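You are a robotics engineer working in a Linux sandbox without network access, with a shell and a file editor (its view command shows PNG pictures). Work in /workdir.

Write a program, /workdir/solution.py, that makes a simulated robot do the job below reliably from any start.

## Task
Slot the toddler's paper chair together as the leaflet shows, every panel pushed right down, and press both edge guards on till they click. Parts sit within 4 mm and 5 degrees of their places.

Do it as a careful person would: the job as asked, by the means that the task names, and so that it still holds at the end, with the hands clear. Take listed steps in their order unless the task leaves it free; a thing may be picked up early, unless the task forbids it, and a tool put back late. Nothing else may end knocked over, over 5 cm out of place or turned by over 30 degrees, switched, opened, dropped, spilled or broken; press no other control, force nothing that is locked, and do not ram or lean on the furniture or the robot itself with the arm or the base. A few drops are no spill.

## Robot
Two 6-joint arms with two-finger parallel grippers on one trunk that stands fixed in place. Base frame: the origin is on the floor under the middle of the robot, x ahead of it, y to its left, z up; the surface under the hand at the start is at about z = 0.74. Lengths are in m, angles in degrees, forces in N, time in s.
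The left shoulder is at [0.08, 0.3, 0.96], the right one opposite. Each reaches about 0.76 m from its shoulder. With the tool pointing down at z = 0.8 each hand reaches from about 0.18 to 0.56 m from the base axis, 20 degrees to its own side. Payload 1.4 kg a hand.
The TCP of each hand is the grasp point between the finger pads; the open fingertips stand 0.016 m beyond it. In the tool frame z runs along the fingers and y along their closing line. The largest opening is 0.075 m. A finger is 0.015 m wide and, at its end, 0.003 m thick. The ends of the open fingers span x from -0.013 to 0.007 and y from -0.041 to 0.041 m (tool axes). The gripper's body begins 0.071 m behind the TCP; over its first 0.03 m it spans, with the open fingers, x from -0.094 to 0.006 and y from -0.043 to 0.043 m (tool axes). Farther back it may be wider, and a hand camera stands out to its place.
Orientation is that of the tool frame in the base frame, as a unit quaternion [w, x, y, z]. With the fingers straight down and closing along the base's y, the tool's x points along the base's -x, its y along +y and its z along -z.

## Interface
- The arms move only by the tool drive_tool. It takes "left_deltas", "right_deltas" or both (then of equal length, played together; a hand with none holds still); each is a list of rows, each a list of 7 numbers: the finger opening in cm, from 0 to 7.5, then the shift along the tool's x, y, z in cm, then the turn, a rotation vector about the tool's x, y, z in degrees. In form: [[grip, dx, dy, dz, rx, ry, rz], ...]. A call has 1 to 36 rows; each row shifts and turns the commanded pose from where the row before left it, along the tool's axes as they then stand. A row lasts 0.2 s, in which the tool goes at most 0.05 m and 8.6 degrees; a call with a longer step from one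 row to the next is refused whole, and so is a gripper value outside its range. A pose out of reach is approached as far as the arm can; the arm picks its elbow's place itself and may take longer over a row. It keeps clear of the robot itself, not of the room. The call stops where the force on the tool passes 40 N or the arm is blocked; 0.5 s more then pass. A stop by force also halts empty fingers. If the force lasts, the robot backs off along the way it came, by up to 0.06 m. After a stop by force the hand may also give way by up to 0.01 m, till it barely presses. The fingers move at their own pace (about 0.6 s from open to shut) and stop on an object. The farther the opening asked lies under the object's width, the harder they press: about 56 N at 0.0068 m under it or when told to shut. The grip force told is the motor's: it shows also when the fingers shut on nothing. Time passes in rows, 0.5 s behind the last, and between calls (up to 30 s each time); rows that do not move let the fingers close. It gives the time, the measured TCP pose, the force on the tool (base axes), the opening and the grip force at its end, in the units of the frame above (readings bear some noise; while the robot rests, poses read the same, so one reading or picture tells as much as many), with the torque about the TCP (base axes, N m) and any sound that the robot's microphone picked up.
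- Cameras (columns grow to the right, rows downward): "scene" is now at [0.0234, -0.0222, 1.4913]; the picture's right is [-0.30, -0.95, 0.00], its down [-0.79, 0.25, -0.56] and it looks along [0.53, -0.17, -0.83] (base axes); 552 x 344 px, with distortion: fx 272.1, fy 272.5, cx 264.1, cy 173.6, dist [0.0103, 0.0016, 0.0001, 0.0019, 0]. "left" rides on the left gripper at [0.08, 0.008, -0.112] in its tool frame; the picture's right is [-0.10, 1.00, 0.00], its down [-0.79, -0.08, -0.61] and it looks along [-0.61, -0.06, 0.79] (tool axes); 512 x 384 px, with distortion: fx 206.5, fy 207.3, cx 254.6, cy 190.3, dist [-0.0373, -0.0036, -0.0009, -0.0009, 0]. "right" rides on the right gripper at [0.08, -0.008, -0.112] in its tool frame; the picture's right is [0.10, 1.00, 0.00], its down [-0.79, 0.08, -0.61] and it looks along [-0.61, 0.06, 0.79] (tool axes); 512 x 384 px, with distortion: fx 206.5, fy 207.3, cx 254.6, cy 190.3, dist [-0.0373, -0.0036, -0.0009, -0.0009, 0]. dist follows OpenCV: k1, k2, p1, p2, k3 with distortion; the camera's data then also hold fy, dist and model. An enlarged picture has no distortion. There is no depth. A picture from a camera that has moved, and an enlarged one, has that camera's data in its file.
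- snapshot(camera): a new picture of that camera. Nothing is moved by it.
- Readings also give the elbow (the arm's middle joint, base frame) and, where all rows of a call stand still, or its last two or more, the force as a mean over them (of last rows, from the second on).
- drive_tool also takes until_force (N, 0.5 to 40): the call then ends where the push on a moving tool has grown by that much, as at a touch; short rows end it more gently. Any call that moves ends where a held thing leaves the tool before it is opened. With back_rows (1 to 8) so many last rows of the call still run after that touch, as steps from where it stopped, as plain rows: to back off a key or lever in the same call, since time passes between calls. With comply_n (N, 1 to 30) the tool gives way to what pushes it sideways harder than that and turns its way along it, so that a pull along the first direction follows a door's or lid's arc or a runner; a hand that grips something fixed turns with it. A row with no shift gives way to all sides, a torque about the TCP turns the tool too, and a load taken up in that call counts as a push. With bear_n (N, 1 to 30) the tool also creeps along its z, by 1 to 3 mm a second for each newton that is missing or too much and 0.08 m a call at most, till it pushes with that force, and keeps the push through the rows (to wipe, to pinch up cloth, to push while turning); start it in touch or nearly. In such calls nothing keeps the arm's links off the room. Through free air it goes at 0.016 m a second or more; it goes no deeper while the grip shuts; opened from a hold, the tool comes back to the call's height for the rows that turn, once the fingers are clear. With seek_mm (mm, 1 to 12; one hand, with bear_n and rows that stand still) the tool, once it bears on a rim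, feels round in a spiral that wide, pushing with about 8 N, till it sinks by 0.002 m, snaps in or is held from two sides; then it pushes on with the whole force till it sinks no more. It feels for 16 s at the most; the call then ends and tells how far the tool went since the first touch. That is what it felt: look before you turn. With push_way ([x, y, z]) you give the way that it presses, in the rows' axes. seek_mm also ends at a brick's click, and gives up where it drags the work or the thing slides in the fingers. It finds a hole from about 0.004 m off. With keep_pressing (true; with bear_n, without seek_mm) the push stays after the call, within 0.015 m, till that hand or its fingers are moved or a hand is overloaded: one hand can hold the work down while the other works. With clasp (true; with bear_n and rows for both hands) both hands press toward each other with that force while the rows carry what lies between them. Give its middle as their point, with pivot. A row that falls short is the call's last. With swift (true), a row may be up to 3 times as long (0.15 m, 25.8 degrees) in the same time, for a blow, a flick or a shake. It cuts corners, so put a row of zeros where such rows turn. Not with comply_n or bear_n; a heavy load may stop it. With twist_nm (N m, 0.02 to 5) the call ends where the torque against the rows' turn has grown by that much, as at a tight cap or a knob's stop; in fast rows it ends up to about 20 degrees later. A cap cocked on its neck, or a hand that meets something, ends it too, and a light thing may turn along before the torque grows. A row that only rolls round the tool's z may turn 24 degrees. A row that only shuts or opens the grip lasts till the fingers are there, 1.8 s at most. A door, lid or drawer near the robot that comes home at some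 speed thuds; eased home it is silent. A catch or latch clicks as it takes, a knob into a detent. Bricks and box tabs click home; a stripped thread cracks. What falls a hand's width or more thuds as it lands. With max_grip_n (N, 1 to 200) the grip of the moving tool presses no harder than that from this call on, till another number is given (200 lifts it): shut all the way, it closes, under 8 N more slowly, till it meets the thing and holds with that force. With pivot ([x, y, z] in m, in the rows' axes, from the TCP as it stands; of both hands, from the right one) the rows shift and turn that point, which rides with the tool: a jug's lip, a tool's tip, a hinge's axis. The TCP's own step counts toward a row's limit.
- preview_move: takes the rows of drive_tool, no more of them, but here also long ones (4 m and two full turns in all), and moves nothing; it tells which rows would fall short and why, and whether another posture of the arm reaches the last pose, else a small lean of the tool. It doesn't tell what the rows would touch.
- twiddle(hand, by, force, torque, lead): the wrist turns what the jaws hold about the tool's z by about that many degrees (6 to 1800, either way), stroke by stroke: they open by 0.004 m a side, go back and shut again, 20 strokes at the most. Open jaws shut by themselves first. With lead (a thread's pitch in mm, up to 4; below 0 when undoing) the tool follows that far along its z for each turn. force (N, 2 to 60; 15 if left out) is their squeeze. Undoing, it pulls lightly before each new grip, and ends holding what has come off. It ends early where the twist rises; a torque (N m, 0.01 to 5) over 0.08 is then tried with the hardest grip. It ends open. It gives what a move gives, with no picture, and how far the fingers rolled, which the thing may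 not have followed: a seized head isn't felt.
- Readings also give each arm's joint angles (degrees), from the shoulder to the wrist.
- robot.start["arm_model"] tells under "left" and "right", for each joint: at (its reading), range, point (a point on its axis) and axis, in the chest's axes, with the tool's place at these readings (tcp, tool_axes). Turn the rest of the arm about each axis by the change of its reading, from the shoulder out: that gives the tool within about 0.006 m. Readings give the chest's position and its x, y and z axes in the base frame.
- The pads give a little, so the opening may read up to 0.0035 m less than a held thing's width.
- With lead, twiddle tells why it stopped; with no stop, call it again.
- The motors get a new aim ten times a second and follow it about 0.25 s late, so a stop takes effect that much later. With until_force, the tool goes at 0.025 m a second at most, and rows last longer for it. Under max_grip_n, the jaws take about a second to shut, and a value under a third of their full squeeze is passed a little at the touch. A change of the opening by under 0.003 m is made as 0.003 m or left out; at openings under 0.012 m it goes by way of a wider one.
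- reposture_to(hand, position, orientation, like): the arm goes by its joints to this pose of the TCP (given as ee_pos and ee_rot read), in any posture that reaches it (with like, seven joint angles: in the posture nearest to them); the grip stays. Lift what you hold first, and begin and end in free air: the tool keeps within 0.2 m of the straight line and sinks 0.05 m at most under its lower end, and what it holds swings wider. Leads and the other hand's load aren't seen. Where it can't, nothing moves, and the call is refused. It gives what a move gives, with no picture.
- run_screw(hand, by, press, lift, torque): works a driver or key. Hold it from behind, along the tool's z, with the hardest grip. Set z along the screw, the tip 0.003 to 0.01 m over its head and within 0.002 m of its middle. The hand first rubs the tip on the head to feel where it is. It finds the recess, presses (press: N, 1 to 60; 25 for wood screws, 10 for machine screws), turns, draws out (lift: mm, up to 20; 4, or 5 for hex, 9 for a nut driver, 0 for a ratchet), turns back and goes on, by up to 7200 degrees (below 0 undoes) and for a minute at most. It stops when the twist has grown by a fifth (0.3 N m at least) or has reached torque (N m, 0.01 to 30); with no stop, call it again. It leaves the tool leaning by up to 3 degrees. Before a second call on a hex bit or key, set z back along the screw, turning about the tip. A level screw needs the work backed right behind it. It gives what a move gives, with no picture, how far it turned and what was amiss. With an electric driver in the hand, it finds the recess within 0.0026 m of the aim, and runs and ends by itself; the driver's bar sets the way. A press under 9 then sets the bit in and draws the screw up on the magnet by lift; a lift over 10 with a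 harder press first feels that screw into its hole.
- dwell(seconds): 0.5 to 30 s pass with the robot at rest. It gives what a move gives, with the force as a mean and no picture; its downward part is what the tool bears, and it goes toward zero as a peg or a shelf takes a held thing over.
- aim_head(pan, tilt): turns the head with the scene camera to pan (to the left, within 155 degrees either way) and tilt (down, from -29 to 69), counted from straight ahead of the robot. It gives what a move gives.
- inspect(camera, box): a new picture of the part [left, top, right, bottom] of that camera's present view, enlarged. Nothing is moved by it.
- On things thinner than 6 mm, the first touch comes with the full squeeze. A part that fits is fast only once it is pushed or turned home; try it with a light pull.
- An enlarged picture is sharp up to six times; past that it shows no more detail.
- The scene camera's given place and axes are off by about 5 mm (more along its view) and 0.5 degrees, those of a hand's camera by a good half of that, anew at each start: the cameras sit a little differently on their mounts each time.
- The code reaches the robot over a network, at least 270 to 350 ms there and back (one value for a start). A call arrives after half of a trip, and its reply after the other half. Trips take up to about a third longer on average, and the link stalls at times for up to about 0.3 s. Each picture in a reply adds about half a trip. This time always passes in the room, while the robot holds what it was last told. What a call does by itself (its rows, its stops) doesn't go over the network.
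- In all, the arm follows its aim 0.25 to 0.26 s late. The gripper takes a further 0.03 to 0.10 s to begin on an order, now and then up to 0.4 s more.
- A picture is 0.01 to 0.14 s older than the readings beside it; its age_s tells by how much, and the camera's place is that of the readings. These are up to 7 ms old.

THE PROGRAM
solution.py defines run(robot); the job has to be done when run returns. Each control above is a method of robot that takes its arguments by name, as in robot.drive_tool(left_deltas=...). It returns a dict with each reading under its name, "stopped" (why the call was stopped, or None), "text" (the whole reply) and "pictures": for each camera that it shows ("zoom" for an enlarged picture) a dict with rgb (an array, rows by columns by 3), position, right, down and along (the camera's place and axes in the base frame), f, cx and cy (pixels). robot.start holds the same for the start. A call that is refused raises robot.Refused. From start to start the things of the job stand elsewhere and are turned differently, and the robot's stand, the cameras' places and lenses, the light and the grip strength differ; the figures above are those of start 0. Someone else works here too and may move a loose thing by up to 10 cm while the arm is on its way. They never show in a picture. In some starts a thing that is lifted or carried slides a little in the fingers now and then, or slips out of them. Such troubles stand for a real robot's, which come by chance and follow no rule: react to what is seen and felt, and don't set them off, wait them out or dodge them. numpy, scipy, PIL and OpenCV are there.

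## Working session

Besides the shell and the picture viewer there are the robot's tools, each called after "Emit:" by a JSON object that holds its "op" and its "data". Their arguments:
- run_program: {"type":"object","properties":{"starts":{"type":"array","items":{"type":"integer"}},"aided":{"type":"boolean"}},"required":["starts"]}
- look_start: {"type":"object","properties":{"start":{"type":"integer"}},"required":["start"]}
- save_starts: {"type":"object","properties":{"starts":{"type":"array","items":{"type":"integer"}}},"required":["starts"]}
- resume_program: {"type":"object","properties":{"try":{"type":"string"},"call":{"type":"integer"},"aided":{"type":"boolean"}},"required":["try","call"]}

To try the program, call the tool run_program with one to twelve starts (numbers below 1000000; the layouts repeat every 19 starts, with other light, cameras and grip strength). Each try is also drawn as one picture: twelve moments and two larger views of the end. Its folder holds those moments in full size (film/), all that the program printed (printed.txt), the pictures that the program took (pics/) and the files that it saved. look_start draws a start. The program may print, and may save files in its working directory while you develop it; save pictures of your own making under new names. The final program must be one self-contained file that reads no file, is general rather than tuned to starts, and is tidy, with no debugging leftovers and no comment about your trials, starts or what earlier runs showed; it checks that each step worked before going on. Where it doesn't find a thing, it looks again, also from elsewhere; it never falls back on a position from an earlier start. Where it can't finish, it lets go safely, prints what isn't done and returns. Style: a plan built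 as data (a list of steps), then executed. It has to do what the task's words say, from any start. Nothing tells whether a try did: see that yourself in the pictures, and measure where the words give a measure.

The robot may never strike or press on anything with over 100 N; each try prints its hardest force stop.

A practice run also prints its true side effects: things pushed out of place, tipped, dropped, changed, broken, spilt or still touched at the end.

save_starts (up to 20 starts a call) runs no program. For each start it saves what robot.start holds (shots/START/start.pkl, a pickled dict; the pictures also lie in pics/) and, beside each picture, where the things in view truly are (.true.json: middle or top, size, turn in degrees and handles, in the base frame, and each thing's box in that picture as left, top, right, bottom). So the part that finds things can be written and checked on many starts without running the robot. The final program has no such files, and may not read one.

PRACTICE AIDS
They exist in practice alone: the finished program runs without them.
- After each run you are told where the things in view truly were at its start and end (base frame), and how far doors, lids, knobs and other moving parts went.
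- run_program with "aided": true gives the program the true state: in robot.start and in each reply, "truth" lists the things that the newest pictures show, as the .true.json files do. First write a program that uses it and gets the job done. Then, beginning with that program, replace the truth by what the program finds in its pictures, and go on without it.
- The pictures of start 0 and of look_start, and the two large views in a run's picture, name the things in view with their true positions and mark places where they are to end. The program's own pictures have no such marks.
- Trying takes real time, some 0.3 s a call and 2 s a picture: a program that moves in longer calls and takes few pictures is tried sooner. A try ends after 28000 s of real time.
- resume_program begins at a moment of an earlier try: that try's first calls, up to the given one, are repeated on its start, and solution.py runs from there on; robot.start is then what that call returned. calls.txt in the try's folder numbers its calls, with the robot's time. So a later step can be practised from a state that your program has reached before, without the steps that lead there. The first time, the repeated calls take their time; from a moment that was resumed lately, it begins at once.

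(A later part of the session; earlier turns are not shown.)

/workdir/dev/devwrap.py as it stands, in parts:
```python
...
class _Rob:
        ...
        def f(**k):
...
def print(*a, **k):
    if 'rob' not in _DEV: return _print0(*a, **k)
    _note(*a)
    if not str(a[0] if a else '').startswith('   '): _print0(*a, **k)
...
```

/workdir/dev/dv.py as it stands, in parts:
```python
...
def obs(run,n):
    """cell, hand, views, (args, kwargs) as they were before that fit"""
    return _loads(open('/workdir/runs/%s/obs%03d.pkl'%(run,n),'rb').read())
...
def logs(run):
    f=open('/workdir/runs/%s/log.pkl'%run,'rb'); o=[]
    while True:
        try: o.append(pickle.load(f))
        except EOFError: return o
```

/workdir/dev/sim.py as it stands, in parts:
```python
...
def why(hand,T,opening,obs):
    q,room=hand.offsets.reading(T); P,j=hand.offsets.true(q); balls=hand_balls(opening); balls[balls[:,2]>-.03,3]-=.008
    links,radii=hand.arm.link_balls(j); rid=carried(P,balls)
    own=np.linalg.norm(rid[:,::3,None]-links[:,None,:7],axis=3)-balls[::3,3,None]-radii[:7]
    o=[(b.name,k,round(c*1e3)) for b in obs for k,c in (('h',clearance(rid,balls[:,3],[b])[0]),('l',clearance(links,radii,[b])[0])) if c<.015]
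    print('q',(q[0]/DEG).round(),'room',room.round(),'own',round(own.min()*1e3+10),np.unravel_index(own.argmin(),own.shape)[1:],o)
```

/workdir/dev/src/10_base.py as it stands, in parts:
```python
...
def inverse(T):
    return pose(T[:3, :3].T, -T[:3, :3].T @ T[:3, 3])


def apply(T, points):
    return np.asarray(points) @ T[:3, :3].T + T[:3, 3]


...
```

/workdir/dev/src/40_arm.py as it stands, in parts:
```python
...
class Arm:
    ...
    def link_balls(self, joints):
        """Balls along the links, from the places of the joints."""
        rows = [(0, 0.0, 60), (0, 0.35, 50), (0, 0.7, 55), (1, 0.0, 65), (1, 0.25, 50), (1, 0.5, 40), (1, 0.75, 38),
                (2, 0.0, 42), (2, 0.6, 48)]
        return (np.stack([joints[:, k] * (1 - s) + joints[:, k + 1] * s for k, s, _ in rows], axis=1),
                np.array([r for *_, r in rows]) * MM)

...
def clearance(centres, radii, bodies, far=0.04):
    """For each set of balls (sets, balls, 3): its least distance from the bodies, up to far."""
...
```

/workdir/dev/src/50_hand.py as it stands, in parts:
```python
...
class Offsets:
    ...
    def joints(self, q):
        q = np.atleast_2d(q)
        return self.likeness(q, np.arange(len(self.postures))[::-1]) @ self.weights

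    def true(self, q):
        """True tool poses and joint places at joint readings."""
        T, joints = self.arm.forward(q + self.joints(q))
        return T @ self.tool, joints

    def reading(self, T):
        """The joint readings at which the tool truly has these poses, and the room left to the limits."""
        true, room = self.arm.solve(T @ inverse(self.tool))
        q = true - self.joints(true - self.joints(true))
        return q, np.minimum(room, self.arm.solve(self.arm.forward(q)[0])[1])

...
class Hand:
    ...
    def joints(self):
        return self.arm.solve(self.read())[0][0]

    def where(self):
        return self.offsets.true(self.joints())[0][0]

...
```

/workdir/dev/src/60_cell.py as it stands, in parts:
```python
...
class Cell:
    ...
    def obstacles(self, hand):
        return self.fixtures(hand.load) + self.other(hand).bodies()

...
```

```bash
cd /workdir/dev; cat src/75_slats.py src/80_guards.py src/85_frame.py src/90_run.py
```

```text
# ---------------------------------------------------------------- back slats

SLAT_WIDTH = 0.052
SLAT_RELEASE = 0.019
PITCHES = [0, 10, 20]


def backed(T, distance):
    return T @ shift(-Z * distance)


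def slat_stroke(place):
    """How far above its place a slat is clear of its slots."""
    step_top = max(box[1, 2] for box in FRAME.boxes if abs(box[1, 0] - place[0, 3] + 4 * MM) < MM)
    return step_top + SLAT_WIDTH / 2 - place[2, 3]


def plan_edge_grip(cell, slat, place):
    """The right hand's grip across the slat's long edges, from the front: its ease and the tool's pose on the slat."""
    options = list(itertools.product(range(-30, 31, 15), range(-30, 31, 10), PITCHES))
    grips = np.array([pose(Z * swing * DEG, X * spot * MM) @ pose(-X * (90 + pitch) * DEG) @ pose(Z * np.pi, -Z * 0.006 * (1 - pitch / 20))
                      for spot, swing, pitch in options])
    costs = np.array([abs(spot) / 15 + abs(swing) / 8 + pitch / 4 for spot, swing, pitch in options])
    poses, obstacles = cell.frame.T @ place @ grips, cell.fixtures(slat)
    ease = cell.right.ease((raised(poses, SLAT_RELEASE), SLAT_WIDTH + 0.006, obstacles),
                           (backed(raised(poses, SLAT_RELEASE), 0.03), SLAT_WIDTH + 0.006, obstacles),
                           (raised(poses, slat_stroke(place) + 0.02), SLAT_WIDTH, obstacles))
    k = (ease - 0.5 * costs).argmax()
    return ease[k], grips[k]


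def plan_hand_over(cell, slat, second):
    """The left hand's grip on a slat, and a pose in the air at which the right hand can take it with its own grip."""
    obstacles, (grips, costs) = cell.fixtures(slat), top_grips(SLAT)
    taking = cell.left.ease((slat.T @ grips, KINDS[SLAT].opening, obstacles), (raised(slat.T @ grips, 0.1), 0.006, []))
    balls, taker = hand_balls(KINDS[SLAT].opening), [Body("hand", shape, backed(second, gap))
                                                    for shape in (hand_shape(0.075), CAMERA_BOOM) for gap in (0, 0.06)]
    taking = np.minimum(taking, clearance(carried(grips, balls), balls[:, 3], taker) / MM - 25)
    usable = taking > min(8, taking.max() - 2)
    grips, costs = grips[usable], costs[usable]
    places = np.array([pose(Z * yaw * DEG, [x, y, z]) for x, y, z, yaw in itertools.product(
        np.arange(0.3, 0.55, 0.04), np.arange(-0.12, 0.2, 0.06), (1.0, 1.06, 1.12), range(-90, 1, 15))])
    receiving = np.minimum(clearance(carried(places, SLAT.balls), SLAT.balls[:, 3], obstacles) / MM - 20, cell.right.ease(
        (places @ second, 0.075, obstacles), (backed(places @ second, 0.06), 0.075, obstacles)))
    places, receiving = places[receiving > 5], receiving[receiving > 5]
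    giving = np.minimum(*(cell.left.offsets.reading(raised(places[:, None] @ grips, up).reshape(-1, 4, 4))[1] for up in (0, 0.04)))
    merit = np.minimum(giving.reshape(len(places), -1), receiving[:, None]) - 0.5 * costs
    merit -= 15 * np.linalg.norm(places[:, :3, 3] - apply(cell.frame.T, [-0.06, 0, 0.28]), axis=1)[:, None]
    for p, g in zip(*np.unravel_index(np.argsort(-merit.ravel())[:400], merit.shape)):
        T = (places[p] @ grips[g])[None]
        giver = cell.left.bodies(cell.left.offsets.reading(T)[0][0])
        q = cell.right.offsets.reading(places[p] @ second)[0]
        if cell.right.room(q, giver, hand_balls(0.075))[0] > 0.025 and cell.left.ease((T, 0.026, obstacles))[0] > 8:
            return grips[g], places[p]
    raise Trouble(f"no place is found for handing the {slat.name} over")


def hand_over(cell, slat, second):
    """Takes a slat out of the stand by its faces and passes it to the right hand."""
    left, right = cell.hands
    cell.make_way(left)
    get_bearings(cell, left, cell.stand)
    first, meeting = plan_hand_over(cell, slat, second)
    take_from_above(cell, left, slat, first)
    left.travel(meeting @ inverse(left.hold))
    cell.observe(left, slat.corners())
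    right.travel(backed(slat.T @ second, 0.06), 0.075)
    close_in(cell, right, lambda: backed(slat.T @ second, 0.04), slat.corners, [(slat, spread(2, 0.8))], 5 * MM)
    if right.straight(slat.T @ second, until_force=12):
        right.straight(backed(right.where(), 0.04))
        raise Trouble(f"the right hand met something on its way to the {slat.name}")
    right.settle(slat.T @ second)
    hold = inverse(right.where()) @ slat.T
    if abs(right.grip(0, max_grip_n=30) - SLAT_WIDTH + MM) > 3 * MM:
        right.grip(0.075)
        right.straight(backed(right.where(), 0.04))
        raise Trouble(f"the right hand did not close on the {slat.name}")
    let_go(left, None, 0.02)
    right.take(slat, shift(-Y * hold[1, 3]) @ hold)
    left.straight(raised(left.where(), 0.045))
    left.park()


def slot_slat(cell, slats, place):
    """Lowers a back slat into its slots, held by its edges."""
    hand, slat = cell.right, slats[0]
    if not hand.load:
        ease, grip = plan_edge_grip(cell, slat, place)
        print("   edge grip", round(ease, 1), grip[:3, 3].round(3), grip[:3, 2].round(2))
        if ease < 0:
            raise Trouble(f"the place of the {slat.name} cannot be reached")
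        hand_over(cell, slat, grip)
    cell.observe(hand, slat.corners())
    lower_in(cell, hand, place, slat_stroke(place), SLAT_RELEASE, 10)
    let_go(hand, cell.frame, 0.007)
    slat.T = cell.frame.T @ place
    hand.straight(backed(hand.where(), 0.035), 0.03)
    look_at_seat(cell, hand, slat, place)


# ---------------------------------------------------------------- edge guards

SEAT_TOP = 160.0
RESTS = [pose(X * roll * DEG, Z * height * MM) for roll, height in ((0, 8.5), (90, 6.5), (-90, 6.5), (180, 8.5))]
LYING_SPREAD = spread(2.5, 3)
FINGER_OUTLINE = np.array([(x, 0, z) for z, front, back, _ in FINGER[:4] for x in (front, back)]) * MM


def floor_under(cell, view, pixel):
    """The height of seat, stand or table, whichever a small thing at this pixel lies on."""
    for body, height, half in ((cell.frame, SEAT_TOP, (0.135, 0.15)), (cell.stand, PLATE, STAND.hull[1, :2])):
        floor = TABLE_TOP + height * MM
        local = apply(inverse(body.T), view.on_level(pixel, floor + 0.008)[0])
        seated = body is cell.stand or any(part.shape is CHANNEL for part in cell.group(body))
        if seated and (abs(local[:2]) < half).all():
            return floor
    return TABLE_TOP


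def green_spots(cell, view):
    """The pixels of each green patch that no known thing accounts for, largest first."""
    mask = (view.colour_map("green") > 0.4).astype(np.uint8)
    for body in cell.things:
        if body.colour == "green":
            outline = cv2.convexHull(view.project(body.corners()).astype(np.int32))
            cv2.fillConvexPoly(mask, outline, 0)
            cv2.polylines(mask, [outline], True, 0, 5)
    count, labels = cv2.connectedComponents(cv2.morphologyEx(mask, cv2.MORPH_OPEN, np.ones((2, 2), np.uint8)))
    spots = [np.argwhere(labels == k)[:, ::-1] for k in range(1, count)]
    return sorted((s for s in spots if 60 < len(s) * (850 / view.f) ** 2 < 2500), key=len, reverse=True)


def fit_guard(cell, view, pixels):
    """The guard, on any of its faces, that best explains a green patch."""
    floor = floor_under(cell, view, pixels.mean(0))
    points = view.on_level(pixels, floor + 0.008)[:, :2]
    along = np.linalg.eigh(np.cov(points.T))[1][:, 1]
    fits = []
    for rest, swing in itertools.product(RESTS, (-15, 0, 15)):
        spot = pose(Z * (np.arctan2(along[1], along[0]) + swing * DEG), [*points.mean(0), floor])
        guard = Body("guard", GUARD, spot @ rest, "green")
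        freedom = Freedom([guard], spot, spread([2, 2, 0.1], [0.05, 0.05, 7]))
        search(freedom, [view], [guard], cell.things, 500)
        refine([freedom], [view], [guard], cell.things, (3, 2, 2))
        fits.append((agreement([view], [guard], cell.things)[0] * view.colour_at("green", apply(guard.T, GUARD.inside)).mean(), guard))
    return max(fits, key=lambda fit: fit[0])


def find_guards(cell):
    """Finds the guards that lie loose, first at the stand's front, then farther round."""
    cell.things = [b for b in cell.things if b.on or b.shape is not GUARD]
    for body, x, half in ((cell.stand, -0.1, 0.13), (cell.frame, 0, 0.25), (cell.stand, 0, 0.28)):
        square = apply(body.T, list(itertools.product((x - half, x + half), (-half, half), [0])))
        view = cell.head_view(square)
        for pixels in green_spots(cell, view)[:4]:
            close = cell.head_view(view.on_level(pixels, TABLE_TOP))
            for spot in green_spots(cell, close)[:2]:
                merit, guard = fit_guard(cell, close, spot)
                print("   guard", round(merit, 2), guard.T[:3, 3].round(3), round(heading(guard.T) / DEG), guard.T[2, :3].round(1))
                if merit > 0.4:
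                    cell.things.append(guard)
            if sum(b.shape is GUARD for b in cell.things) >= 2:
                return [b for b in cell.things if b.shape is GUARD and not b.on]
    raise Trouble("a guard is not found")


def guard_grips():
    """Tool poses on a guard by its sides or ends, the openings that they need, and what each costs."""
    options = list(itertools.product((0, 180, 90, -90), range(-90, 91, 10)))
    grips = np.array([backed(top_grip([0, 0, 0], tilt * DEG, spin * DEG), 0.011) for spin, tilt in options])
    return grips, np.array([0.013 if spin in (0, 180) else 0.036 for spin, _ in options])


def clear_of(floor, poses, gap=1.5 * MM):
    """Tool poses raised where the fingers would come closer to a floor than gap."""
    poses = np.array(poses).reshape(-1, 4, 4)
    poses[:, 2, 3] += (floor + gap - carried(poses, FINGER_OUTLINE)[..., 2].min(1)).clip(0, 0.008)
    return poses


def bottom_of(T):
    return apply(T, GUARD.corners)[:, 2].min()


def plan_guard_move(cell, guard, place):
    """The next move on the easiest way of a guard to its post: hand, grip, width, and where to set it down.

    It may have to be stood on the seat and taken anew, to turn it over or to reach the post.
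    """
    grips, widths = guard_grips()
    spots = [(x, y) for x in (-115, -60) for y in (-90, -30, 30, 90)]
    rests = [guard.T, *(cell.frame.T @ place @ way for way in (np.eye(4), HALF_TURN))]
    rests += [cell.frame.T @ in_chair(x, y, SEAT_TOP, yaw) @ rest
              for (x, y), yaw, rest in itertools.product(spots, range(0, 360, 20), RESTS[:3]) if x < -100 or yaw % 60 == 0]
    poses = np.array([clear_of(bottom_of(T), T @ grips) for T in rests])
    obstacles, costs = cell.fixtures(guard), np.full((2, len(rests), len(grips)), np.inf)
    for (h, hand), width in itertools.product(enumerate(cell.hands), set(widths)):
        some = poses[:, widths == width].reshape(-1, 4, 4)
        ease = hand.ease((raised(some, 0.035), width + 0.024, []), (some, width + 0.024, obstacles)).reshape(len(rests), -1)
        costs[h][:, widths == width] = np.where(ease > 2, 6 / ease.clip(2, 9) + (width > 0.02) * 0.2, np.inf)
    to_go = np.full(len(rests), np.inf)
    to_go[1:3] = 0
    for _ in range(3):
        onward = costs + to_go[:, None]
        whole = costs + onward.min(1, keepdims=True) + 1
        to_go[3:] = whole.min((0, 2))[3:]
    if not np.isfinite(whole[:, 0].min()):
        raise Trouble("no way is found to bring a guard to its post")
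    h, g = np.unravel_index(whole[:, 0].argmin(), (2, len(grips)))
    rest = onward[h, :, g].argmin()
    return cell.hands[h], grips[g], widths[g], inverse(cell.frame.T) @ rests[rest], whole[:, 0].min()


def near(body, reach=0.03):
    return body.T[:3, 3] + reach * np.array(list(itertools.product((-1, 1), repeat=3)))


def take_guard(cell, hand, guard, grip, width):
    def at_guard(height=0.0):
        return raised(clear_of(bottom_of(guard.T), raised(guard.T @ grip, -0.002))[0], height)

    hand.travel(at_guard(0.04), width + 0.024)
    close_in(cell, hand, lambda: at_guard(0.028), lambda: near(guard, 0.08), [(guard, LYING_SPREAD)], 4 * MM, lambda: near(guard))
    hand.straight(at_guard(), until_force=12)
    hand.settle(at_guard())
    hold = inverse(hand.where()) @ guard.T
    if abs(hand.grip(0, max_grip_n=200) - width + MM) > 3 * MM:
        hand.grip(width + 0.024)
        hand.straight(raised(hand.where(), 0.04))
        raise Trouble("the fingers did not close on the guard")
    hand.take(guard, centred(hold))
    hand.straight(raised(hand.where(), 0.04))


def set_guard_down(cell, hand, guard, rest):
    def at_rest(height=0.0):
        return raised(clear_of(bottom_of(cell.frame.T @ rest), cell.frame.T @ rest @ inverse(hand.hold))[0], height)

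    hand.travel(at_rest(0.035))
    close_in(cell, hand, lambda: at_rest(0.02), lambda: near(guard, 0.08), (), 6 * MM, lambda: near(guard))
    hand.straight(at_rest(-0.002), until_force=8)
    let_go(hand, None, 0.02)
    hand.straight(raised(hand.where(), 0.035))
    guard.T = cell.frame.T @ rest
    cell.observe(hand, near(guard, 0.08), [(guard, LYING_SPREAD)], near(guard))


def click_guard_on(cell, hand, guard, place):
    def above(height):
        return raised(cell.frame.T @ place @ inverse(hand.hold), height)

    hand.travel(above(0.04))
    close_in(cell, hand, lambda: above(0.02), lambda: near(guard, 0.08), (), 1.5 * MM, lambda: near(guard))
    for force in (6, 10, 15):
        stopped = hand.straight(raised(hand.where(), -0.035), until_force=force)
        print("   pressed", stopped, (twist(cell.frame.T @ place, guard.T) * [1e3, 1e3, 1e3, 57, 57, 57]).round(1), hand.tells("contact_force"), "click" in cell.reading["text"])
        cell.observe(hand, near(guard, 0.08), (), near(guard))
        print("     seen", (twist(cell.frame.T @ place, guard.T) * [1e3, 1e3, 1e3, 57, 57, 57]).round(1))
    let_go(hand, cell.frame, 0.02)
    hand.straight(raised(hand.where(), 0.03))


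def put_guard_on(cell, _, place):
    """Brings a guard to a post, by way of the seat where need be, and presses it on."""
    for hand in cell.hands:
        hand.park()
    guard = min(find_guards(cell), key=lambda guard: abs(guard.T[1, 3] - (cell.frame.T @ place)[1, 3]))
    for _ in range(5):
        hand, grip, width, rest, cost = plan_guard_move(cell, guard, place)
        print("   move", hand.side, width, grip[:3, 2].round(2), rest[:3, 3].round(3), round(heading(rest) / DEG), rest[2, :3].round(), round(cost, 1))
        cell.make_way(hand)
        take_guard(cell, hand, guard, grip, width)
        if rest[2, 3] > 0.3:
            return click_guard_on(cell, hand, guard, rest)
        set_guard_down(cell, hand, guard, rest)
    raise Trouble("the guard does not get to its post")


# ---------------------------------------------------------------- pulling the frame within reach

FOOTPRINT = np.array([(x, y, 5) for x in np.linspace(-148, 148, 16) for y in (-SIDE_Y - 3, SIDE_Y + 3)]) * MM


def step_ease(cell, step):
    """How easily a step can be done with the frame where it is now."""
    if step.do is put_guard_on:
        grips, widths = guard_grips()
        poses = cell.frame.T @ step.place @ grips[widths < 0.02]
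        return max(hand.ease((raised(poses, 0.03), 0.03, []), (poses, 0.03, cell.fixtures())).max() for hand in cell.hands)
    parts = cell.waiting(step.part)
    if step.do is slot_slat:
        return plan_edge_grip(cell, parts[0], step.place)[0]
    things = cell.things
    part = sorted(parts, key=lambda part: part.T[1, 3])[-1 if step.place[0, 3] < -0.1 else 0]
    cell.things = [b for b in things if b is part or not b.on]
    ease = plan_top_grip(cell, part, step.place)[0]
    cell.things = things
    return ease


def best_frame_pose(cell, steps):
    """The nearest pose, with a free way to it, at which the frame is well within reach for all steps; None if it is now."""
    home, steps = cell.frame.T, list(steps)
    neighbours = [b for b in cell.fixtures(cell.frame) if b is not TABLE]

    def gap(poses):
        points = carried(poses, np.vstack([FOOTPRINT, FOOTPRINT + Z * 0.035]))
        return clearance(points, np.zeros(points.shape[1]), neighbours)

    moves = np.array(list(itertools.product(range(0, -140, -15), range(-45, 46, 15), [0], [0], [0], range(-28, 29, 4))))
    costs = np.hypot(moves[:, 0], moves[:, 1]) / 40 + abs(moves[:, 5]) / 12
    moves = moves * spread(1, 1)
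    ways = np.min([gap(np.array([moved(home, move * share) for move in moves])) for share in (0.3, 0.65, 1)], axis=0)
    free = ways >= min(0.014, gap(home[None])[0] - 2 * MM)
    best = -np.inf, None
    for cost, move in sorted(zip(costs[free], moves[free]), key=lambda option: option[0]):
        cell.frame.T, merit = moved(home, move), 10 - cost
        for step in steps[:]:
            if merit <= best[0]:
                break
            ease = step_ease(cell, step) - cost + 3 * (not cost)
            if ease < merit:
                merit = ease
                steps.sort(key=lambda other: other is not step)
        if merit > best[0]:
            best = merit, cell.frame.T if cost else None
    cell.frame.T = home
    print("   frame", round(best[0], 1), best[1] is not None and (twist(home, best[1]) * [1e3, 1e3, 1e3, 57, 57, 57]).round())
    return best[1]


def drag_frame(cell, goal):
    """Takes the frame by the top edge of a side and slides it over the table."""
    options = list(itertools.product(KINDS[FRAME].spots, range(-20, 61, 10), (0, 180)))
    choices = []
    for hand in cell.hands:
        grips = np.array([top_grip(np.array([x, hand.arm.sign * SIDE_Y, SEAT - 8]) * MM, tilt * DEG, spin * DEG)
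                          for x, tilt, spin in options])
        others = cell.fixtures(cell.frame)
        ease = hand.ease((raised(cell.frame.T @ grips, 0.075), 0.026, []), (cell.frame.T @ grips, 0.026, cell.fixtures()),
                         (goal @ grips, 0.026, others))
        choices += [(e - abs(tilt - 20) / 20 + x / 50, hand, grip) for e, grip, (x, tilt, _) in zip(ease, grips, options)]
    _, hand, grip = max(choices, key=lambda choice: choice[0])
    cell.make_way(hand)
    get_bearings(cell, hand, cell.frame)
    start = cell.frame.T
    grasp_from_above(cell, hand, cell.frame, grip)
    hand.straight(goal @ inverse(start) @ hand.offsets.true(hand.aim())[0][0], until_force=20)
    hand.grip(KINDS[FRAME].opening)
    cell.frame.T = goal
    hand.straight(raised(hand.where(), 0.05))
    hand.park()
    cell.survey()


def bring_frame_near(cell, *_):
    for _ in range(3):
        goal = best_frame_pose(cell, PLAN[1:])
        if goal is None:
            return
        drag_frame(cell, goal)
        print("   dragged", (twist(goal, cell.frame.T) * [1e3, 1e3, 1e3, 57, 57, 57]).round())


# ---------------------------------------------------------------- the plan

Step = collections.namedtuple("Step", "part do place")
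TRIES = 3
PLAN = [
    Step("frame", bring_frame_near, None),
    Step("rear bar", slot_in, in_chair(BAR_X[1], 0, 109, 90)),
    Step("front bar", slot_in, in_chair(BAR_X[0], 0, 109, 90)),
    Step("right rib", slot_in, in_chair(-33.5, RIB_Y[0], 119)),
    Step("middle rib", slot_in, in_chair(-33.5, RIB_Y[1], 119)),
    Step("left rib", slot_in, in_chair(-33.5, RIB_Y[2], 119)),
    *(Step("channel", slot_in, in_chair(x, 0, 133.5, 90)) for x in CHANNEL_X[::-1]),
    *(Step(f"{colour} slat", slot_slat, in_chair(x, 0, foot + 10, -90))
      for colour, x, foot in zip(("green", "yellow", "red"), SLAT_X, SLAT_FOOT)),
    *(Step("guard", put_guard_on, in_chair(131.5, y, 338.5)) for y in (-SIDE_Y, SIDE_Y)),
]


def step_back(cell):
    """Takes the hands out of the way and finds everything anew."""
    for hand in cell.hands:
        if hand.load and hand.tells("opening") < 2 * MM:
            let_go(hand, None)
        if abs(hand.aim() - PARKED).max() > 0.1:
            heights = [h for h in (0.02, 0.04, 0.06) if hand.offsets.reading(raised(hand.where(), h))[1][0] > 1]
            if heights:
                hand.straight(raised(hand.where(), heights[-1]), until_force=20)
    for hand in cell.hands:
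        hand.park()
    cell.survey()


def carry_out(cell, step):
    for attempt in range(TRIES):
        try:
            if attempt:
                step_back(cell)
            return step.do(cell, cell.waiting(step.part), step.place)
        except Trouble as trouble:
            print(f"{step.part}: {trouble}")
    raise Trouble(f"gave up on the {step.part}")
```

```bash
cd /workdir/dev; cat x3.py build.py devwrap.py sim.py t6.py dv.py ed.py t3.py; ls /workdir /workdir/runs 2>/dev/null; nproc
```

```text
def run(robot):
    cell=_cell(robot)
    try:
        if not _CK:
            cell.begin(); cell.next=0; _check(cell,'begin')
        for k in range(cell.next,len(PLAN)):
            print('   ####',k,PLAN[k].part)
            try: carry_out(cell,PLAN[k])
            except Trouble as t:
                print(t)
                if any(h.load for h in cell.hands): break
            cell.next=k+1; _check(cell,str(k))
        for h in cell.hands: h.park()
    except Exception: print(_tb.format_exc()[-500:])
    _rel(cell)
"""build.py [experiment.py] [runfolder tag]: writes /workdir/solution.py; 'final' = no dev code"""
import sys,glob,base64,re
src=''.join(open(f).read() for f in sorted(glob.glob('/workdir/dev/src/[1-9]*.py')))
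a=sys.argv[1:]
if a[0]!='final':
    src+=open('/workdir/dev/devwrap.py').read()
    if len(a)>1:
        d='/workdir/runs/'+a[1]; n=re.findall(r'== checkpoint %s call (\d+)'%a[2],open(d+'/notes.txt').read())[-1]
        src+="_CK, _CKN = %r, %s\n"%(base64.b64encode(open(d+'/ck_%s.pkl'%a[2],'rb').read()),n); print('resume at call',n)
    src+=open('/workdir/dev/'+a[0]).read()
open('/workdir/solution.py','w').write(src.rstrip()+'\n')

# ================================================================ DEV ONLY
import pickle as _pk, time as _tm, base64 as _b64, traceback as _tb, sys as _sys, types as _ty, io as _io
_SH = dict(FRAME=FRAME, BAR=BAR, RIB=RIB, SLAT=SLAT, CHANNEL=CHANNEL, GUARD=GUARD, STAND=STAND, CAMERA_BOOM=CAMERA_BOOM)
_CL = {k: v for k, v in list(globals().items()) if isinstance(v, type) and v.__module__ == Body.__module__}
class _P(_pk.Pickler):
    def persistent_id(s, o):
        if isinstance(o, Shape):
            for k, v in _SH.items():
                if o is v: return 'S' + k
        if isinstance(o, type) and _CL.get(o.__name__) is o: return 'C' + o.__name__
        if isinstance(o, _Rob): return 'R'
    def reducer_override(s, o):
        if type(o) is View:
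            d = {k: v for k, v in o.__dict__.items() if k not in ('maps', 'tones', 'rgb')}
            return _blank, (), dict(d, png=cv2.imencode('.png', o.rgb)[1].tobytes())
        return NotImplemented
def _blank(): return View.__new__(View)
def _set(s, d):
    s.__dict__.update(d); s.rgb = cv2.imdecode(np.frombuffer(s.__dict__.pop('png'), 'u1'), 1); s.maps = {}
    s.tones = cv2.GaussianBlur(np.log(s.rgb.astype(np.float32) + 12), (0, 0), 0.8)
View.__setstate__ = _set
_P.persistent_id0 = _P.persistent_id
_P.persistent_id = lambda s, o: 'B' if o is _blank else _P.persistent_id0(s, o)
def _dumps(o):
    f = _io.BytesIO(); _P(f, 4).dump(o); return f.getvalue()
def _loads(b, rob=None):
    u = _pk.Unpickler(_io.BytesIO(b))
    u.persistent_load = lambda k: _blank if k == 'B' else rob if k == 'R' else _SH[k[1:]] if k[0] == 'S' else _CL[k[1:]]
    return u.load()
class _Rob:
    def __init__(s, robot):
        s.robot, s.start, s.Refused, s.n, s.truth, s.log = robot, robot.start, robot.Refused, 0, robot.start.get('truth'), open('log.pkl', 'ab')
        s.notes = open('notes.txt', 'a')
    def __getattr__(s, name):
        def f(**k):
            s.n += 1
            r = getattr(s.robot, name)(**k)
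            if r.get('pictures') and r.get('truth'): s.truth = r['truth']
            c = _DEV.get('cell')
            _pk.dump((s.n, name, k, {a: b for a, b in r.items() if a != 'pictures'}, c and [h.command for h in c.hands]), s.log); s.log.flush()
            if r.get('stopped') or 'sound' in r.get('text', '').lower() or 'now the measured' in r.get('text', ''):
                _note('call', s.n, name, [l[:200] for l in r['text'].split('\n') if not l.startswith(('left', 'right', 'chest', 'head', 'clock'))])
            return r
        return f
_DEV = {}
_print0 = print
def print(*a, **k):
    if 'rob' not in _DEV: return _print0(*a, **k)
    _note(*a)
    if not str(a[0] if a else '').startswith('   '): _print0(*a, **k)
def _note(*a):
    r = _DEV['rob']; r.notes.write(' '.join(map(str, a)) + '\n'); r.notes.flush()
def _tw(v): return ' '.join('%.1f' % x for x in v * [1e3, 1e3, 1e3, 57.3, 57.3, 57.3])
_observe0 = Cell.observe
def _observe(s, hand, *a, **k):
    T0, H0, F0 = hand.where(), hand.hold, s.frame.T
    taken = []
    for m in ('hand_view', 'head_view'):
        def g(*a, m=m, **k):
            v = getattr(Cell, m)(s, *a, **k); taken.append(v)
            if m == 'head_view':
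                keep = {x: s.__dict__.pop(x) for x in ('hand_view', 'head_view', 'wide')}; rd = s.reading; s.reading = _lite(rd)
                open('obs%03d.pkl' % s.robot.n, 'wb').write(_dumps((s, hand, taken, obs_args)))
                s.__dict__.update(keep); s.reading = rd
            return v
        setattr(s, m, g)
    obs_args = (a, k)
    try:
        return _observe0(s, hand, *a, **k)
    finally:
        del s.hand_view, s.head_view
        st = [b for b in s.things if b.on is not hand]
        ag = lambda v, b: '%.2f/%d' % agreement(v, b, s.things)
        fo = [hand.load] if hand.load else [p for p, _ in (a[1] if len(a) > 1 else k.get('loose', ()))]
        _note('obs', s.robot.n, hand.side[0], 'hand', _tw(twist(T0, hand.where())), '| hold', _tw(twist(inverse(H0), inverse(hand.hold))) if hand.load else '',
              '| all', ag(taken[:-1], st), ag(taken[-1:], st), 'part', ag(taken[:-1], fo), ag(taken[-1:], fo), '| fr', _tw(twist(F0, s.frame.T))[:9])
Cell.observe = _observe
def _lite(r): return {k: v for k, v in r.items() if k != 'pictures'}
def _check(cell, tag):
    rd = cell.reading; cell.reading = _lite(rd)
    open('ck_%s.pkl' % tag, 'wb').write(_dumps(cell)); cell.reading = rd
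    _note('== checkpoint', tag, 'call', cell.robot.n, 'clock', rd.get('clock'), _tm.strftime('%H:%M:%S'))
def _cell(robot):
    rob = _DEV['rob'] = _Rob(robot)
    if _CK:
        cell = _loads(_b64.b64decode(_CK), rob); cell.reading.update(robot.start); rob.n = _CKN
    else:
        cell = Cell(rob)
    _DEV['cell'] = cell
    return cell
def _rel(cell):
    """truth of the parts in chair axes"""
    cell.head_view(); T = cell.robot.truth
    if not T: return
    f = [t for t in T if 'frame' in t['name']][0]; F = inverse(pose(Z * (f['yaw'] + 90) * DEG, [*f['centre'][:2], .74]))
    places = [s.place[:3, 3] * 1e3 for s in PLAN[1:]]; good = []; out = []
    for t in T:
        p = apply(F, t['centre']) * 1e3; d = min(np.linalg.norm(p - q) for q in places); a = (t['yaw'] - f['yaw'] + 45) % 90 - 45
        if not any(k in t['name'] for k in ('bar', 'rib', 'chan', 'slat', 'guard')): continue
        if d < 3.6 and abs(a) < 4 and t['tilt'] < 4: good.append(d)
        elif abs(p[1]) < 170 or t['tilt'] > 15: out.append('%s %s %d %d' % (t['name'][-6:], p.round().astype(int), a, t['tilt']))
    print('TRUE in place', len(good), 'worst %.1f' % max(good, default=0), '; off:', out)
def _layout(robot):
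    f = [t for t in robot.start['truth'] if 'frame' in t['name']][0]['centre']
    L = [(.41,-.103),(.572,-.097),(.413,-.021),(.374,.083),(.441,-.021),(.481,.047),(.471,.028),(.448,-.05),(.421,.05),(.566,-.082),(.428,-.059),(.492,-.004),(.414,.015),(.48,.081),(.496,.012),(.475,-.088),(.493,.143),(.444,.027),(.431,.017)]
    return int(np.linalg.norm(np.array(L) - f[:2], axis=1).argmin())
_CK, _CKN = None, 0
"""kinematic mock, no vision"""
from dv import *
import dv
class Mock:
    class Refused(Exception): pass
    def __init__(s,n):
        s.start=pickle.load(open(f'/workdir/shots/{n}/start.pkl','rb')); s.n=n
        s.truth=json.load(open(f'/workdir/shots/{n}/pics/000_scene.true.json'))['things']
        s.r=dict(s.start,text='',stopped=None); s.clock=0; s.calls=0; s.width=lambda h:0
        s.T={h:pose(Rotation.from_quat([*s.r[h+'_ee_rot'][1:],s.r[h+'_ee_rot'][0]]).as_matrix(),s.r[h+'_ee_pos']) for h in('left','right')}
    def drive_tool(s,left_deltas=(),right_deltas=(),**k):
        s.r=dict(s.r); s.clock+=.85+.2*max(len(left_deltas),len(right_deltas)); s.calls+=1
        for h,rows in(('left',left_deltas),('right',right_deltas)):
            assert len(rows)<=36
            for r in rows:
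                assert np.linalg.norm(r[1:4])<=5 and np.linalg.norm(r[4:])<=8.6 and 0<=r[0]<=7.5,r
                if 'until_force' in k: s.clock+=max(0,np.linalg.norm(r[1:4])/2.5-.2)
                s.T[h]=s.T[h]@pose(np.radians(r[4:]),np.array(r[1:4])/100); s.r[h+'_opening']=r[0]/100 or s.width(h)
            q=Rotation.from_matrix(s.T[h][:3,:3]).as_quat(); s.r[h+'_ee_pos']=s.T[h][:3,3].copy(); s.r[h+'_ee_rot']=[q[3],*q[:3]]
        return s.r
    def __getattr__(s,n): return lambda **k:s.r
def survey(c):
    if c.beyond: return
    g=lambda n:[t for t in c.robot.truth if n in t['name']]
    c.frame.T=tpose(g('frame')[0],90,.74); b=dict(min(g('bar'),key=lambda t:t['centre'][1])); b['yaw']=(b['yaw']+90)%180-90
    M=tpose(b,0,.74)@shift([0,.119,0])@inverse(c.stand.T)
    for m in c.group(c.stand): m.T=M@m.T
    for t in g('channel'):
        t=dict(t); t['yaw']=(t['yaw']+90)%180-90; c.things.append(Body('channel',CHANNEL,tpose(t)@pose(X*t['tilt']*DEG*(-1 if t['centre'][1]>c.frame.T[1,3]-.3 else 1))))
    for t in g('guard'): c.things.append(Body('guard',GUARD,tpose(t,90)@pose(X*t['tilt']*DEG*np.random.default_rng(int(t['yaw'])+200).choice([-1,1])),'green'))
    c.beyond=c.unknown_ground()
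def observe(c,hand,*a,**k):
    c.robot.clock+=1.5
    hand.offsets.learn(hand.joints(),hand.read(),spread(1,.2)); return []
def patch():
    Cell.survey=survey; Cell.observe=observe; dv.agreement=lambda *a:(1,100); dv.match=lambda *a:1
def new(n):
    patch(); m=Mock(n); c=Cell(m)
    def width(h):
        T=m.T[h]; o=[b for b in c.things if b.shape not in(FRAME,STAND)]
        b=min(o,key=lambda b:clearance(T[None,None,:3,3],np.zeros(1),[b])[0]); y=abs(inverse(b.T)[:3,:3]@T[:3,1])
        return np.ptp(b.shape.hull,axis=0)[y.argmax()]-.001
    m.width=width; c.begin(); return c
def prefill(cell,slats=0):
    chans=sorted([b for b in cell.things if b.shape is CHANNEL],key=lambda b:-b.T[1,3])
    plan=[(cell.named(n),in_chair(x,0,109,90)) for n,x in(('rear bar',BAR_X[1]),('front bar',BAR_X[0]))]
    plan+=[(cell.named(n),in_chair(-33.5,y,119)) for n,y in zip(('right rib','middle rib','left rib'),RIB_Y)]
    plan+=[(b,in_chair(x,0,133.5,90)) for b,x in zip(chans,CHANNEL_X[::-1])]
    plan+=[(cell.named(n+' slat'),in_chair(x,0,f+10,-90)) for n,x,f in zip(('green','yellow','red'),SLAT_X,SLAT_FOOT)][:slats]
    for p,T in plan: p.T=cell.frame.T@T; p.on=cell.frame
def why(hand,T,opening,obs):
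    q,room=hand.offsets.reading(T); P,j=hand.offsets.true(q); balls=hand_balls(opening); balls[balls[:,2]>-.03,3]-=.008
    links,radii=hand.arm.link_balls(j); rid=carried(P,balls)
    own=np.linalg.norm(rid[:,::3,None]-links[:,None,:7],axis=3)-balls[::3,3,None]-radii[:7]
    o=[(b.name,k,round(c*1e3)) for b in obs for k,c in (('h',clearance(rid,balls[:,3],[b])[0]),('l',clearance(links,radii,[b])[0])) if c<.015]
    print('q',(q[0]/DEG).round(),'room',room.round(),'own',round(own.min()*1e3+10),np.unravel_index(own.argmin(),own.shape)[1:],o)
from sim import *
dv.find_guards=lambda c:c.waiting("guard"); dv._check=lambda *a:None; dv._rel=lambda c:None
n=int(sys.argv[1]); dv._cell=lambda r:new(n); dv._layout=lambda r:n%19
exec(open(sys.argv[2]).read(),dv.__dict__); dv.run(None)
import glob,pickle,sys,time,json,os
import numpy as np,cv2
np.set_printoptions(precision=3,suppress=True,linewidth=170)
for f in sorted(glob.glob('/workdir/dev/src/[1-9]*.py')): exec(compile(open(f).read(),f,'exec'))
from mont import mont
def load(n): return pickle.load(open('/workdir/runs/'+n+'.pkl','rb'))
def camT(p): return pose(Rotation.from_matrix(np.array([p['right'],p['down'],p['along']]).T).as_matrix(),p['position'])
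def draw(view,bodies,others=(),s=2,gain=1.3,reach=3):
    im=cv2.resize(np.clip(view.rgb[...,::-1]*gain,0,255).astype('u1'),None,fx=s,fy=s,interpolation=cv2.INTER_CUBIC)
    for b in bodies:
        i=seen_edges(view,b,[*bodies,*others])
        if not len(i): continue
        _,_,off,w=edge_offsets(view,b,i,reach)
        A=view.project(apply(b.T,(b.shape.middle-.6*b.shape.half)[i])); B=view.project(apply(b.T,(b.shape.middle+.6*b.shape.half)[i]))
        for a,c,o,k in zip(A,B,off,w):
            cv2.line(im,tuple((((a+.5)*s-.5)*16).astype(int).tolist()),tuple((((c+.5)*s-.5)*16).astype(int).tolist()),(0,255,0) if abs(o)<1.1 and k>.25 else (0,0,255),1,cv2.LINE_AA,4)
    return im
def tpose(t,dyaw=0,z=None):
    c=list(t['centre']); c[2]=c[2] if z is None else z
    return pose([0,0,(t['yaw']+dyaw)*DEG],c)

exec(compile(open('/workdir/dev/devwrap.py').read(),'devwrap','exec'))
Cell.observe=_observe0
loads=_loads; tw=_tw
def obs(run,n):
    """cell, hand, views, (args, kwargs) as they were before that fit"""
    return _loads(open('/workdir/runs/%s/obs%03d.pkl'%(run,n),'rb').read())
def refit(run,n):
    cell,hand,views,(a,k)=obs(run,n); it=iter(views); cell.hand_view=cell.head_view=lambda *a,**k:next(it)
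    T0=hand.where()
    try: cell.observe(hand,*a,**k)
    except Trouble as t: print(t)
    print(run,n,tw(twist(T0,hand.where())),[np.round(agreement([v],[b for b in cell.things if b.on is not hand],cell.things),2) for v in views])
    return cell,hand,views
def logs(run):
    f=open('/workdir/runs/%s/log.pkl'%run,'rb'); o=[]
    while True:
        try: o.append(pickle.load(f))
        except EOFError: return o
def sub(f,*pairs):
    f='/workdir/dev/'+f; s=open(f).read()
    for a,b in zip(pairs[::2],pairs[1::2]):
        assert a in s,(f,a); s=s.replace(a,b)
    open(f,'w').write(s)
from dv import *
ims=[]
for a in sys.argv[2:]:
    r,n=a.split(':'); t0=time.process_time(); cell,hand,views=refit(r,int(n)); print(round(time.process_time()-t0,1))
    ims+=[draw(v,cell.things,s=float(sys.argv[1])) for v in views]
mont(ims,2 if float(sys.argv[1])>1.1 else 4)
/workdir:
dev
pics
runs
shots
solution.py
start0

/workdir/runs:
002_start1
003_start8
004_start8
005_start8
006_start8
007_start8
008_start1
008_start16
008_start4
008_start5
008_start9
009_start11
009_start12
009_start3
009_start8
010_start11
010_start14
010_start6
010_start8
011_start20
011_start24
011_start25
011_start27
2
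```

```bash
cd /workdir/runs; ls 011_start25 | head -30; grep -v '^obs' 011_start25/notes.txt | cut -c1-220 | head -120
```

```text
calls.txt
ck_0.pkl
ck_1.pkl
ck_10.pkl
ck_11.pkl
ck_2.pkl
ck_3.pkl
ck_4.pkl
ck_5.pkl
ck_6.pkl
ck_7.pkl
ck_8.pkl
ck_9.pkl
ck_begin.pkl
film
film.png
log.pkl
notes.txt
obs012.pkl
obs015.pkl
obs018.pkl
obs023.pkl
obs026.pkl
obs029.pkl
obs035.pkl
obs038.pkl
obs042.pkl
obs050.pkl
obs053.pkl
obs060.pkl
== checkpoint begin call 9 clock 4.7 07:57:01
   #### 0 frame
   frame 10.0 False
== checkpoint 0 call 9 clock 4.7 07:57:04
   #### 1 rear bar
   grip 10 -30 50
call 31 drive_tool ['the left forearm leant on something, up to 9 N', "stopped in row 7 (left hand): the force on the tool changed by as much as was asked; the commanded pose now lies on the row's line, as far along as t
   lowered True [ 1.  13.2  9.7  2.8  0.1  2.4] [0.7, -0.2, 1.0]
   seated 0.85 [ 0.3  0.1  0.3 -0.3 -0.1  0.1]
== checkpoint 1 call 35 clock 57.8 08:00:04
   #### 2 front bar
   grip 12 -16 20
call 61 drive_tool ["stopped in row 4 (left hand): the force on the tool changed by as much as was asked; the commanded pose now lies on the row's line, as far along as the tool got"]
   lowered True [ 2.2  2.8 44.   0.6 -0.4  1.1] [0.3, 0.1, -0.7]
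call 69 drive_tool ["stopped in row 4 (left hand): the force on the tool changed by as much as was asked; the commanded pose now lies on the row's line, as far along as the tool got"]
   lowered True [ 4.1  4.6  0.1  1.  -0.2  1.3] [-0.6, 0.1, -0.7]
== checkpoint 2 call 71 clock 115.5 08:03:22
   #### 3 right rib
   grip 12 -25 40
   lowered False [ 9.5 -7.2  1.2 -0.7 -2.7  1. ] [-2.4, 0.2, 8.7]
== checkpoint 3 call 99 clock 159.5 08:06:42
   #### 4 middle rib
   grip 12 -25 25
call 124 drive_tool ["stopped in row 5 (left hand): the force on the tool changed by as much as was asked; the commanded pose now lies on the row's line, as far along as the tool got"]
   lowered True [ 0.  -2.6 33.7 -0.6 -0.9  0.3] [-0.4, -0.1, -0.4]
   lowered False [ 4.  -4.2 -2.2 -1.5 -2.5  0.6] [-0.8, 1.1, 9.1]
== checkpoint 4 call 135 clock 211.8 08:10:58
   #### 5 left rib
   grip 12 -25 20
call 162 drive_tool ["stopped in row 5 (left hand): the force on the tool changed by as much as was asked; the commanded pose now lies on the row's line, as far along as the tool got"]
   lowered True [ 1.9 -0.3 34.7 -1.1 -1.8  0.6] [-1.1, -0.2, -0.5]
call 171 drive_tool ["stopped in row 4 (left hand): the force on the tool changed by as much as was asked; the commanded pose now lies on the row's line, as far along as the tool got"]
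   lowered True [ 2.2 -1.5 -1.1 -1.  -2.2  0.8] [-0.7, 0.6, 2.2]
== checkpoint 5 call 173 clock 265.5 08:15:26
   #### 6 channel
channel: the right arm was stopped on its way: out of reach
channel: the channel cannot be reached
channel: the channel cannot be reached
gave up on the channel
== checkpoint 6 call 194 clock 292.1 08:17:07
   #### 7 channel
   grip 7 -30 60
channel: the right hand's camera does not show what it should
   lowered False [-0.6  0.7 12.9  0.1 -0.1 -0.2] [-1.5, -0.6, 0.2]
   seated 0.96 [-0.3 -0.  -0.  -0.2 -0.  -0. ]
== checkpoint 7 call 233 clock 354.5 08:21:35
   #### 8 channel
   grip 12 -60 55
   lowered False [-0.   1.1 14.6 -0.5 -0.2 -0.5] [1.8, 0.4, 1.6]
   seated 0.94 [-0.1  0.3 -0.4 -0.3  0.2  0. ]
== checkpoint 8 call 271 clock 411.3 08:25:54
   #### 9 channel
   grip 12 0 25
channel: the channel is not where it was
   grip 12 0 25
   lowered False [ 0.6  0.2 10.2 -0.3 -0.2 -0.3] [0.1, 1.3, 1.6]
   seated 0.94 [-0.   0.1 -0.2 -0.1 -0.1 -0. ]
== checkpoint 9 call 312 clock 472.2 08:29:23
   #### 10 green slat
   edge grip 11.0 [ 0.    -0.003  0.001] [ 0.    0.98 -0.17]
   lowered False [ 2.3 -1.  16.5  0.  -0.  -0.4] [-0.1, 0.4, 0.4]
   seated 0.9 [ 0.3  0.1  0.  -0.1  0.  -0. ]
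== checkpoint 10 call 367 clock 556.2 08:33:48
   #### 11 yellow slat
   edge grip 12.0 [ 0.    -0.003  0.001] [ 0.    0.98 -0.17]
   lowered False [ 2.2  0.2 23.7  1.   0.1 -0.3] [-0.6, -0.3, 0.1]
   lowered False [ 1.8  0.8 21.9  1.3  0.4 -0.3] [-0.1, 1.0, 0.7]
   seated 0.95 [ 0.2 -0.1 -0.  -0.1 -0.  -0. ]
== checkpoint 11 call 432 clock 651.9 08:39:22
   #### 12 red slat
   edge grip 12.0 [ 0.    -0.003  0.001] [ 0.    0.98 -0.17]
   lowered False [ 0.3 -2.1 46.8  4.8  0.5  0.1] [-0.4, -0.2, 1.3]
   lowered False [ 0.7  0.2 43.   3.9  1.2  0.1] [1.0, 0.7, 1.9]
   lowered False [ 4.8 -0.7 41.2  3.9  2.  -0.4] [2.1, 0.9, 1.6]
   lowered False [-0.9  0.2 42.8  3.8  1.2 -0.2] [1.8, 1.2, 0.4]
   lowered False [ 8.  -0.1 40.1  3.8  2.1 -0. ] [-2.1, -0.6, 1.9]
   lowered False [-6.   0.1 46.9  4.3  0.3 -0.2] [0.4, 0.8, 2.3]
red slat: the red slat does not go into its slots
   lowered False [-0.  -1.  48.1  4.8  0.6 -0. ] [0.8, 1.0, 2.4]
   lowered False [ 0.  -0.5 48.1  4.8  0.8 -0.2] [-2.2, -0.9, 2.9]
   lowered False [ 4.8 -1.4 44.4  4.5  1.4  0.2] [1.8, 0.5, 1.5]
   lowered False [-3.4 -2.2 47.4  4.4  0.6 -0.1] [0.9, 0.3, 0.9]
   lowered False [ 8.5 -0.8 44.9  4.8  1.3 -0.1] [-0.1, 0.6, 2.0]
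   lowered False [-6.5 -0.1 46.4  4.4  0.6 -0.5] [-1.0, -0.1, 3.1]
red slat: the red slat does not go into its slots
   lowered False [ 1.3 -0.8 47.7  4.8  0.5 -0.5] [-1.2, 0.3, 3.4]
   lowered False [ 0.1 -1.7 47.3  4.6  0.5 -0.1] [0.2, 0.1, 1.0]
   lowered False [ 2.9 -1.6 46.6  4.2  0.3  0.1] [-0.7, 0.0, 2.2]
   lowered False [-2.  -0.2 46.4  4.2  0.3 -0.2] [0.8, -0.1, 1.4]
   lowered False [ 7.5 -0.7 46.3  4.4  0.4 -0.3] [-1.1, -0.6, 2.5]
   lowered False [-7.2 -0.9 46.   4.5  0.6 -0.1] [-1.0, -0.3, 2.3]
red slat: the red slat does not go into its slots
gave up on the red slat
TRUE in place 10 worst 1.8 ; off: ['k slat [-474 -540  261] 12 78']
```

```bash
cd /workdir/runs; grep -h -o "the [a-z ]* leant on[^']*\|[a-z ]*struck[^']*\|[a-z ]*bump[^']*" */notes.txt | sort | uniq -c; grep -l leant */notes.txt; grep -h "^call" 0{09,10,11}*/notes.txt | sed 's/call [0-9]* //; s/[0-9.]\+/N/g' | cut -c1-260 | sort | uniq -c | sort -rn | head -20
```

```text
      1 the left forearm leant on something, up to 9 N
011_start25/notes.txt
     11 drive_tool ["stopped in row N (left hand): the force on the tool changed by as much as was asked; the commanded pose now lies on the row's line, as far along as the tool got"]
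      1 drive_tool ['the left forearm leant on something, up to N N', "stopped in row N (left hand): the force on the tool changed by as much as was asked; the commanded pose now lies on the row's line, as far along as the tool got"]
```

```bash
cd /workdir/dev; cat > t9.py <<'E'
from sim import *
run,n=sys.argv[1],int(sys.argv[2])
L=logs(run); r=[l for l in L if l[0]==n][0]
print(r[3]['text'])
import glob
o=max(int(f[-7:-4]) for f in glob.glob('/workdir/runs/%s/obs*.pkl'%run) if int(f[-7:-4])<n)
cell,hand,views,_=obs(run,o); cell.reading.update(r[3])
why(hand,hand.where(),0.006,cell.obstacles(hand))
print(hand.offsets.true(hand.joints())[1])
E
python3 t9.py 011_start25 31
```

```text
clock: 55.0
left_ee_pos: [0.5205, 0.0575, 0.8983]
left_ee_rot: [0.335, 0.613, 0.662, -0.272]
left_contact_force: [0.7, -0.2, 1.0]
left_torque: [-0.09, 0.15, 0.08]
left_opening: 0.0049
left_gripper_force: 58.3
left_joint angles: [17.8, 39.0, 0.0, 79.3, 33.3, 45.6, -55.9]
left_elbow: [0.2371, 0.2432, 1.1651]
right_ee_pos: [0.2022, -0.605, 1.0131]
right_ee_rot: [0.108, 0.532, 0.837, -0.07]
right_contact_force: [-0.2, -0.2, 0.6]
right_torque: [0.04, 0.02, 0.03]
right_opening: 0.075
right_gripper_force: 0.1
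right_joint angles: [-65.0, 10.5, 0.0, 84.7, 70.0, 90.0, -0.1]
right_elbow: [0.0891, -0.362, 1.2199]
left joints allow a turn about the tool's z of: [60.0, -180.0]
the left forearm leant on something, up to 9 N
chest position: [-0.0001, -0.0002, 0.9601]
chest axes: [[1.0, 0.0, 0.0], [0.0, 1.0, 0.0], [0.0, 0.0, 1.0]]
head pan, tilt: [0.1, 52.9]
stopped in row 7 (left hand): the force on the tool changed by as much as was asked; the commanded pose now lies on the row's line, as far along as the tool got
q [ 18.  39.  79.  33.  46. -56.] room [36.] own 65 (np.int64(36), np.int64(6)) [('frame', 'h', 15)]
[[[0.079 0.293 0.96 ]
  [0.243 0.238 1.16 ]
  [0.474 0.16  1.096]
  [0.508 0.149 1.031]]]
```

```bash
cd /workdir/dev; cat >> t9.py <<'E'
P,j=hand.offsets.true(hand.joints()); links,radii=hand.arm.link_balls(j)
for k in range(len(radii)): print(k,links[0,k],radii[k],[(b.name,round(c*1e3)) for b in cell.obstacles(hand) for c in clearance(links[:,k:k+1],radii[k:k+1],[b],0.08) if c<.079])
print(cell.frame.T, apply(inverse(cell.frame.T),j[0]))
E
python3 t9.py 011_start25 31 | tail -18; ls ../runs/011_start25/film ../runs/011_start25/pics | head -40
```

```text
  [0.474 0.16  1.096]
  [0.508 0.149 1.031]]]
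0 [0.079 0.293 0.96 ] 0.06 [('trunk', 38)]
1 [0.136 0.274 1.03 ] 0.05 []
2 [0.194 0.255 1.1  ] 0.055 []
3 [0.243 0.238 1.16 ] 0.065 []
4 [0.301 0.219 1.144] 0.05 []
5 [0.359 0.199 1.128] 0.04 []
6 [0.416 0.18  1.112] 0.038 []
7 [0.474 0.16  1.096] 0.042 [('frame', 69)]
8 [0.494 0.154 1.057] 0.048 [('frame', 35)]
[[ 0.999 -0.049 -0.004  0.477]
 [ 0.049  0.999  0.005  0.021]
 [ 0.003 -0.005  1.     0.741]
 [ 0.     0.     0.     1.   ]] [[-0.384  0.29   0.222]
 [-0.222  0.226  0.42 ]
 [ 0.005  0.137  0.355]
 [ 0.038  0.125  0.29 ]]
../runs/011_start25/film:
00_0s.png
01_43s.png
02_80s.png
03_141s.png
04_197s.png
05_276s.png
06_363s.png
07_483s.png
08_631s.png
09_778s.png
10_881s.png
11_962s.png

../runs/011_start25/pics:
000_left.json
000_left.png
000_right.json
000_right.png
000_scene.json
000_scene.png
003_scene.json
003_scene.png
004_zoom.json
004_zoom.png
005_zoom.json
005_zoom.png
006_zoom.json
006_zoom.png
007_zoom.json
007_zoom.png
009_zoom.json
009_zoom.png
010_zoom.json
010_zoom.png
013_left.json
013_left.png
014_zoom.json
014_zoom.png
016_left.json
```

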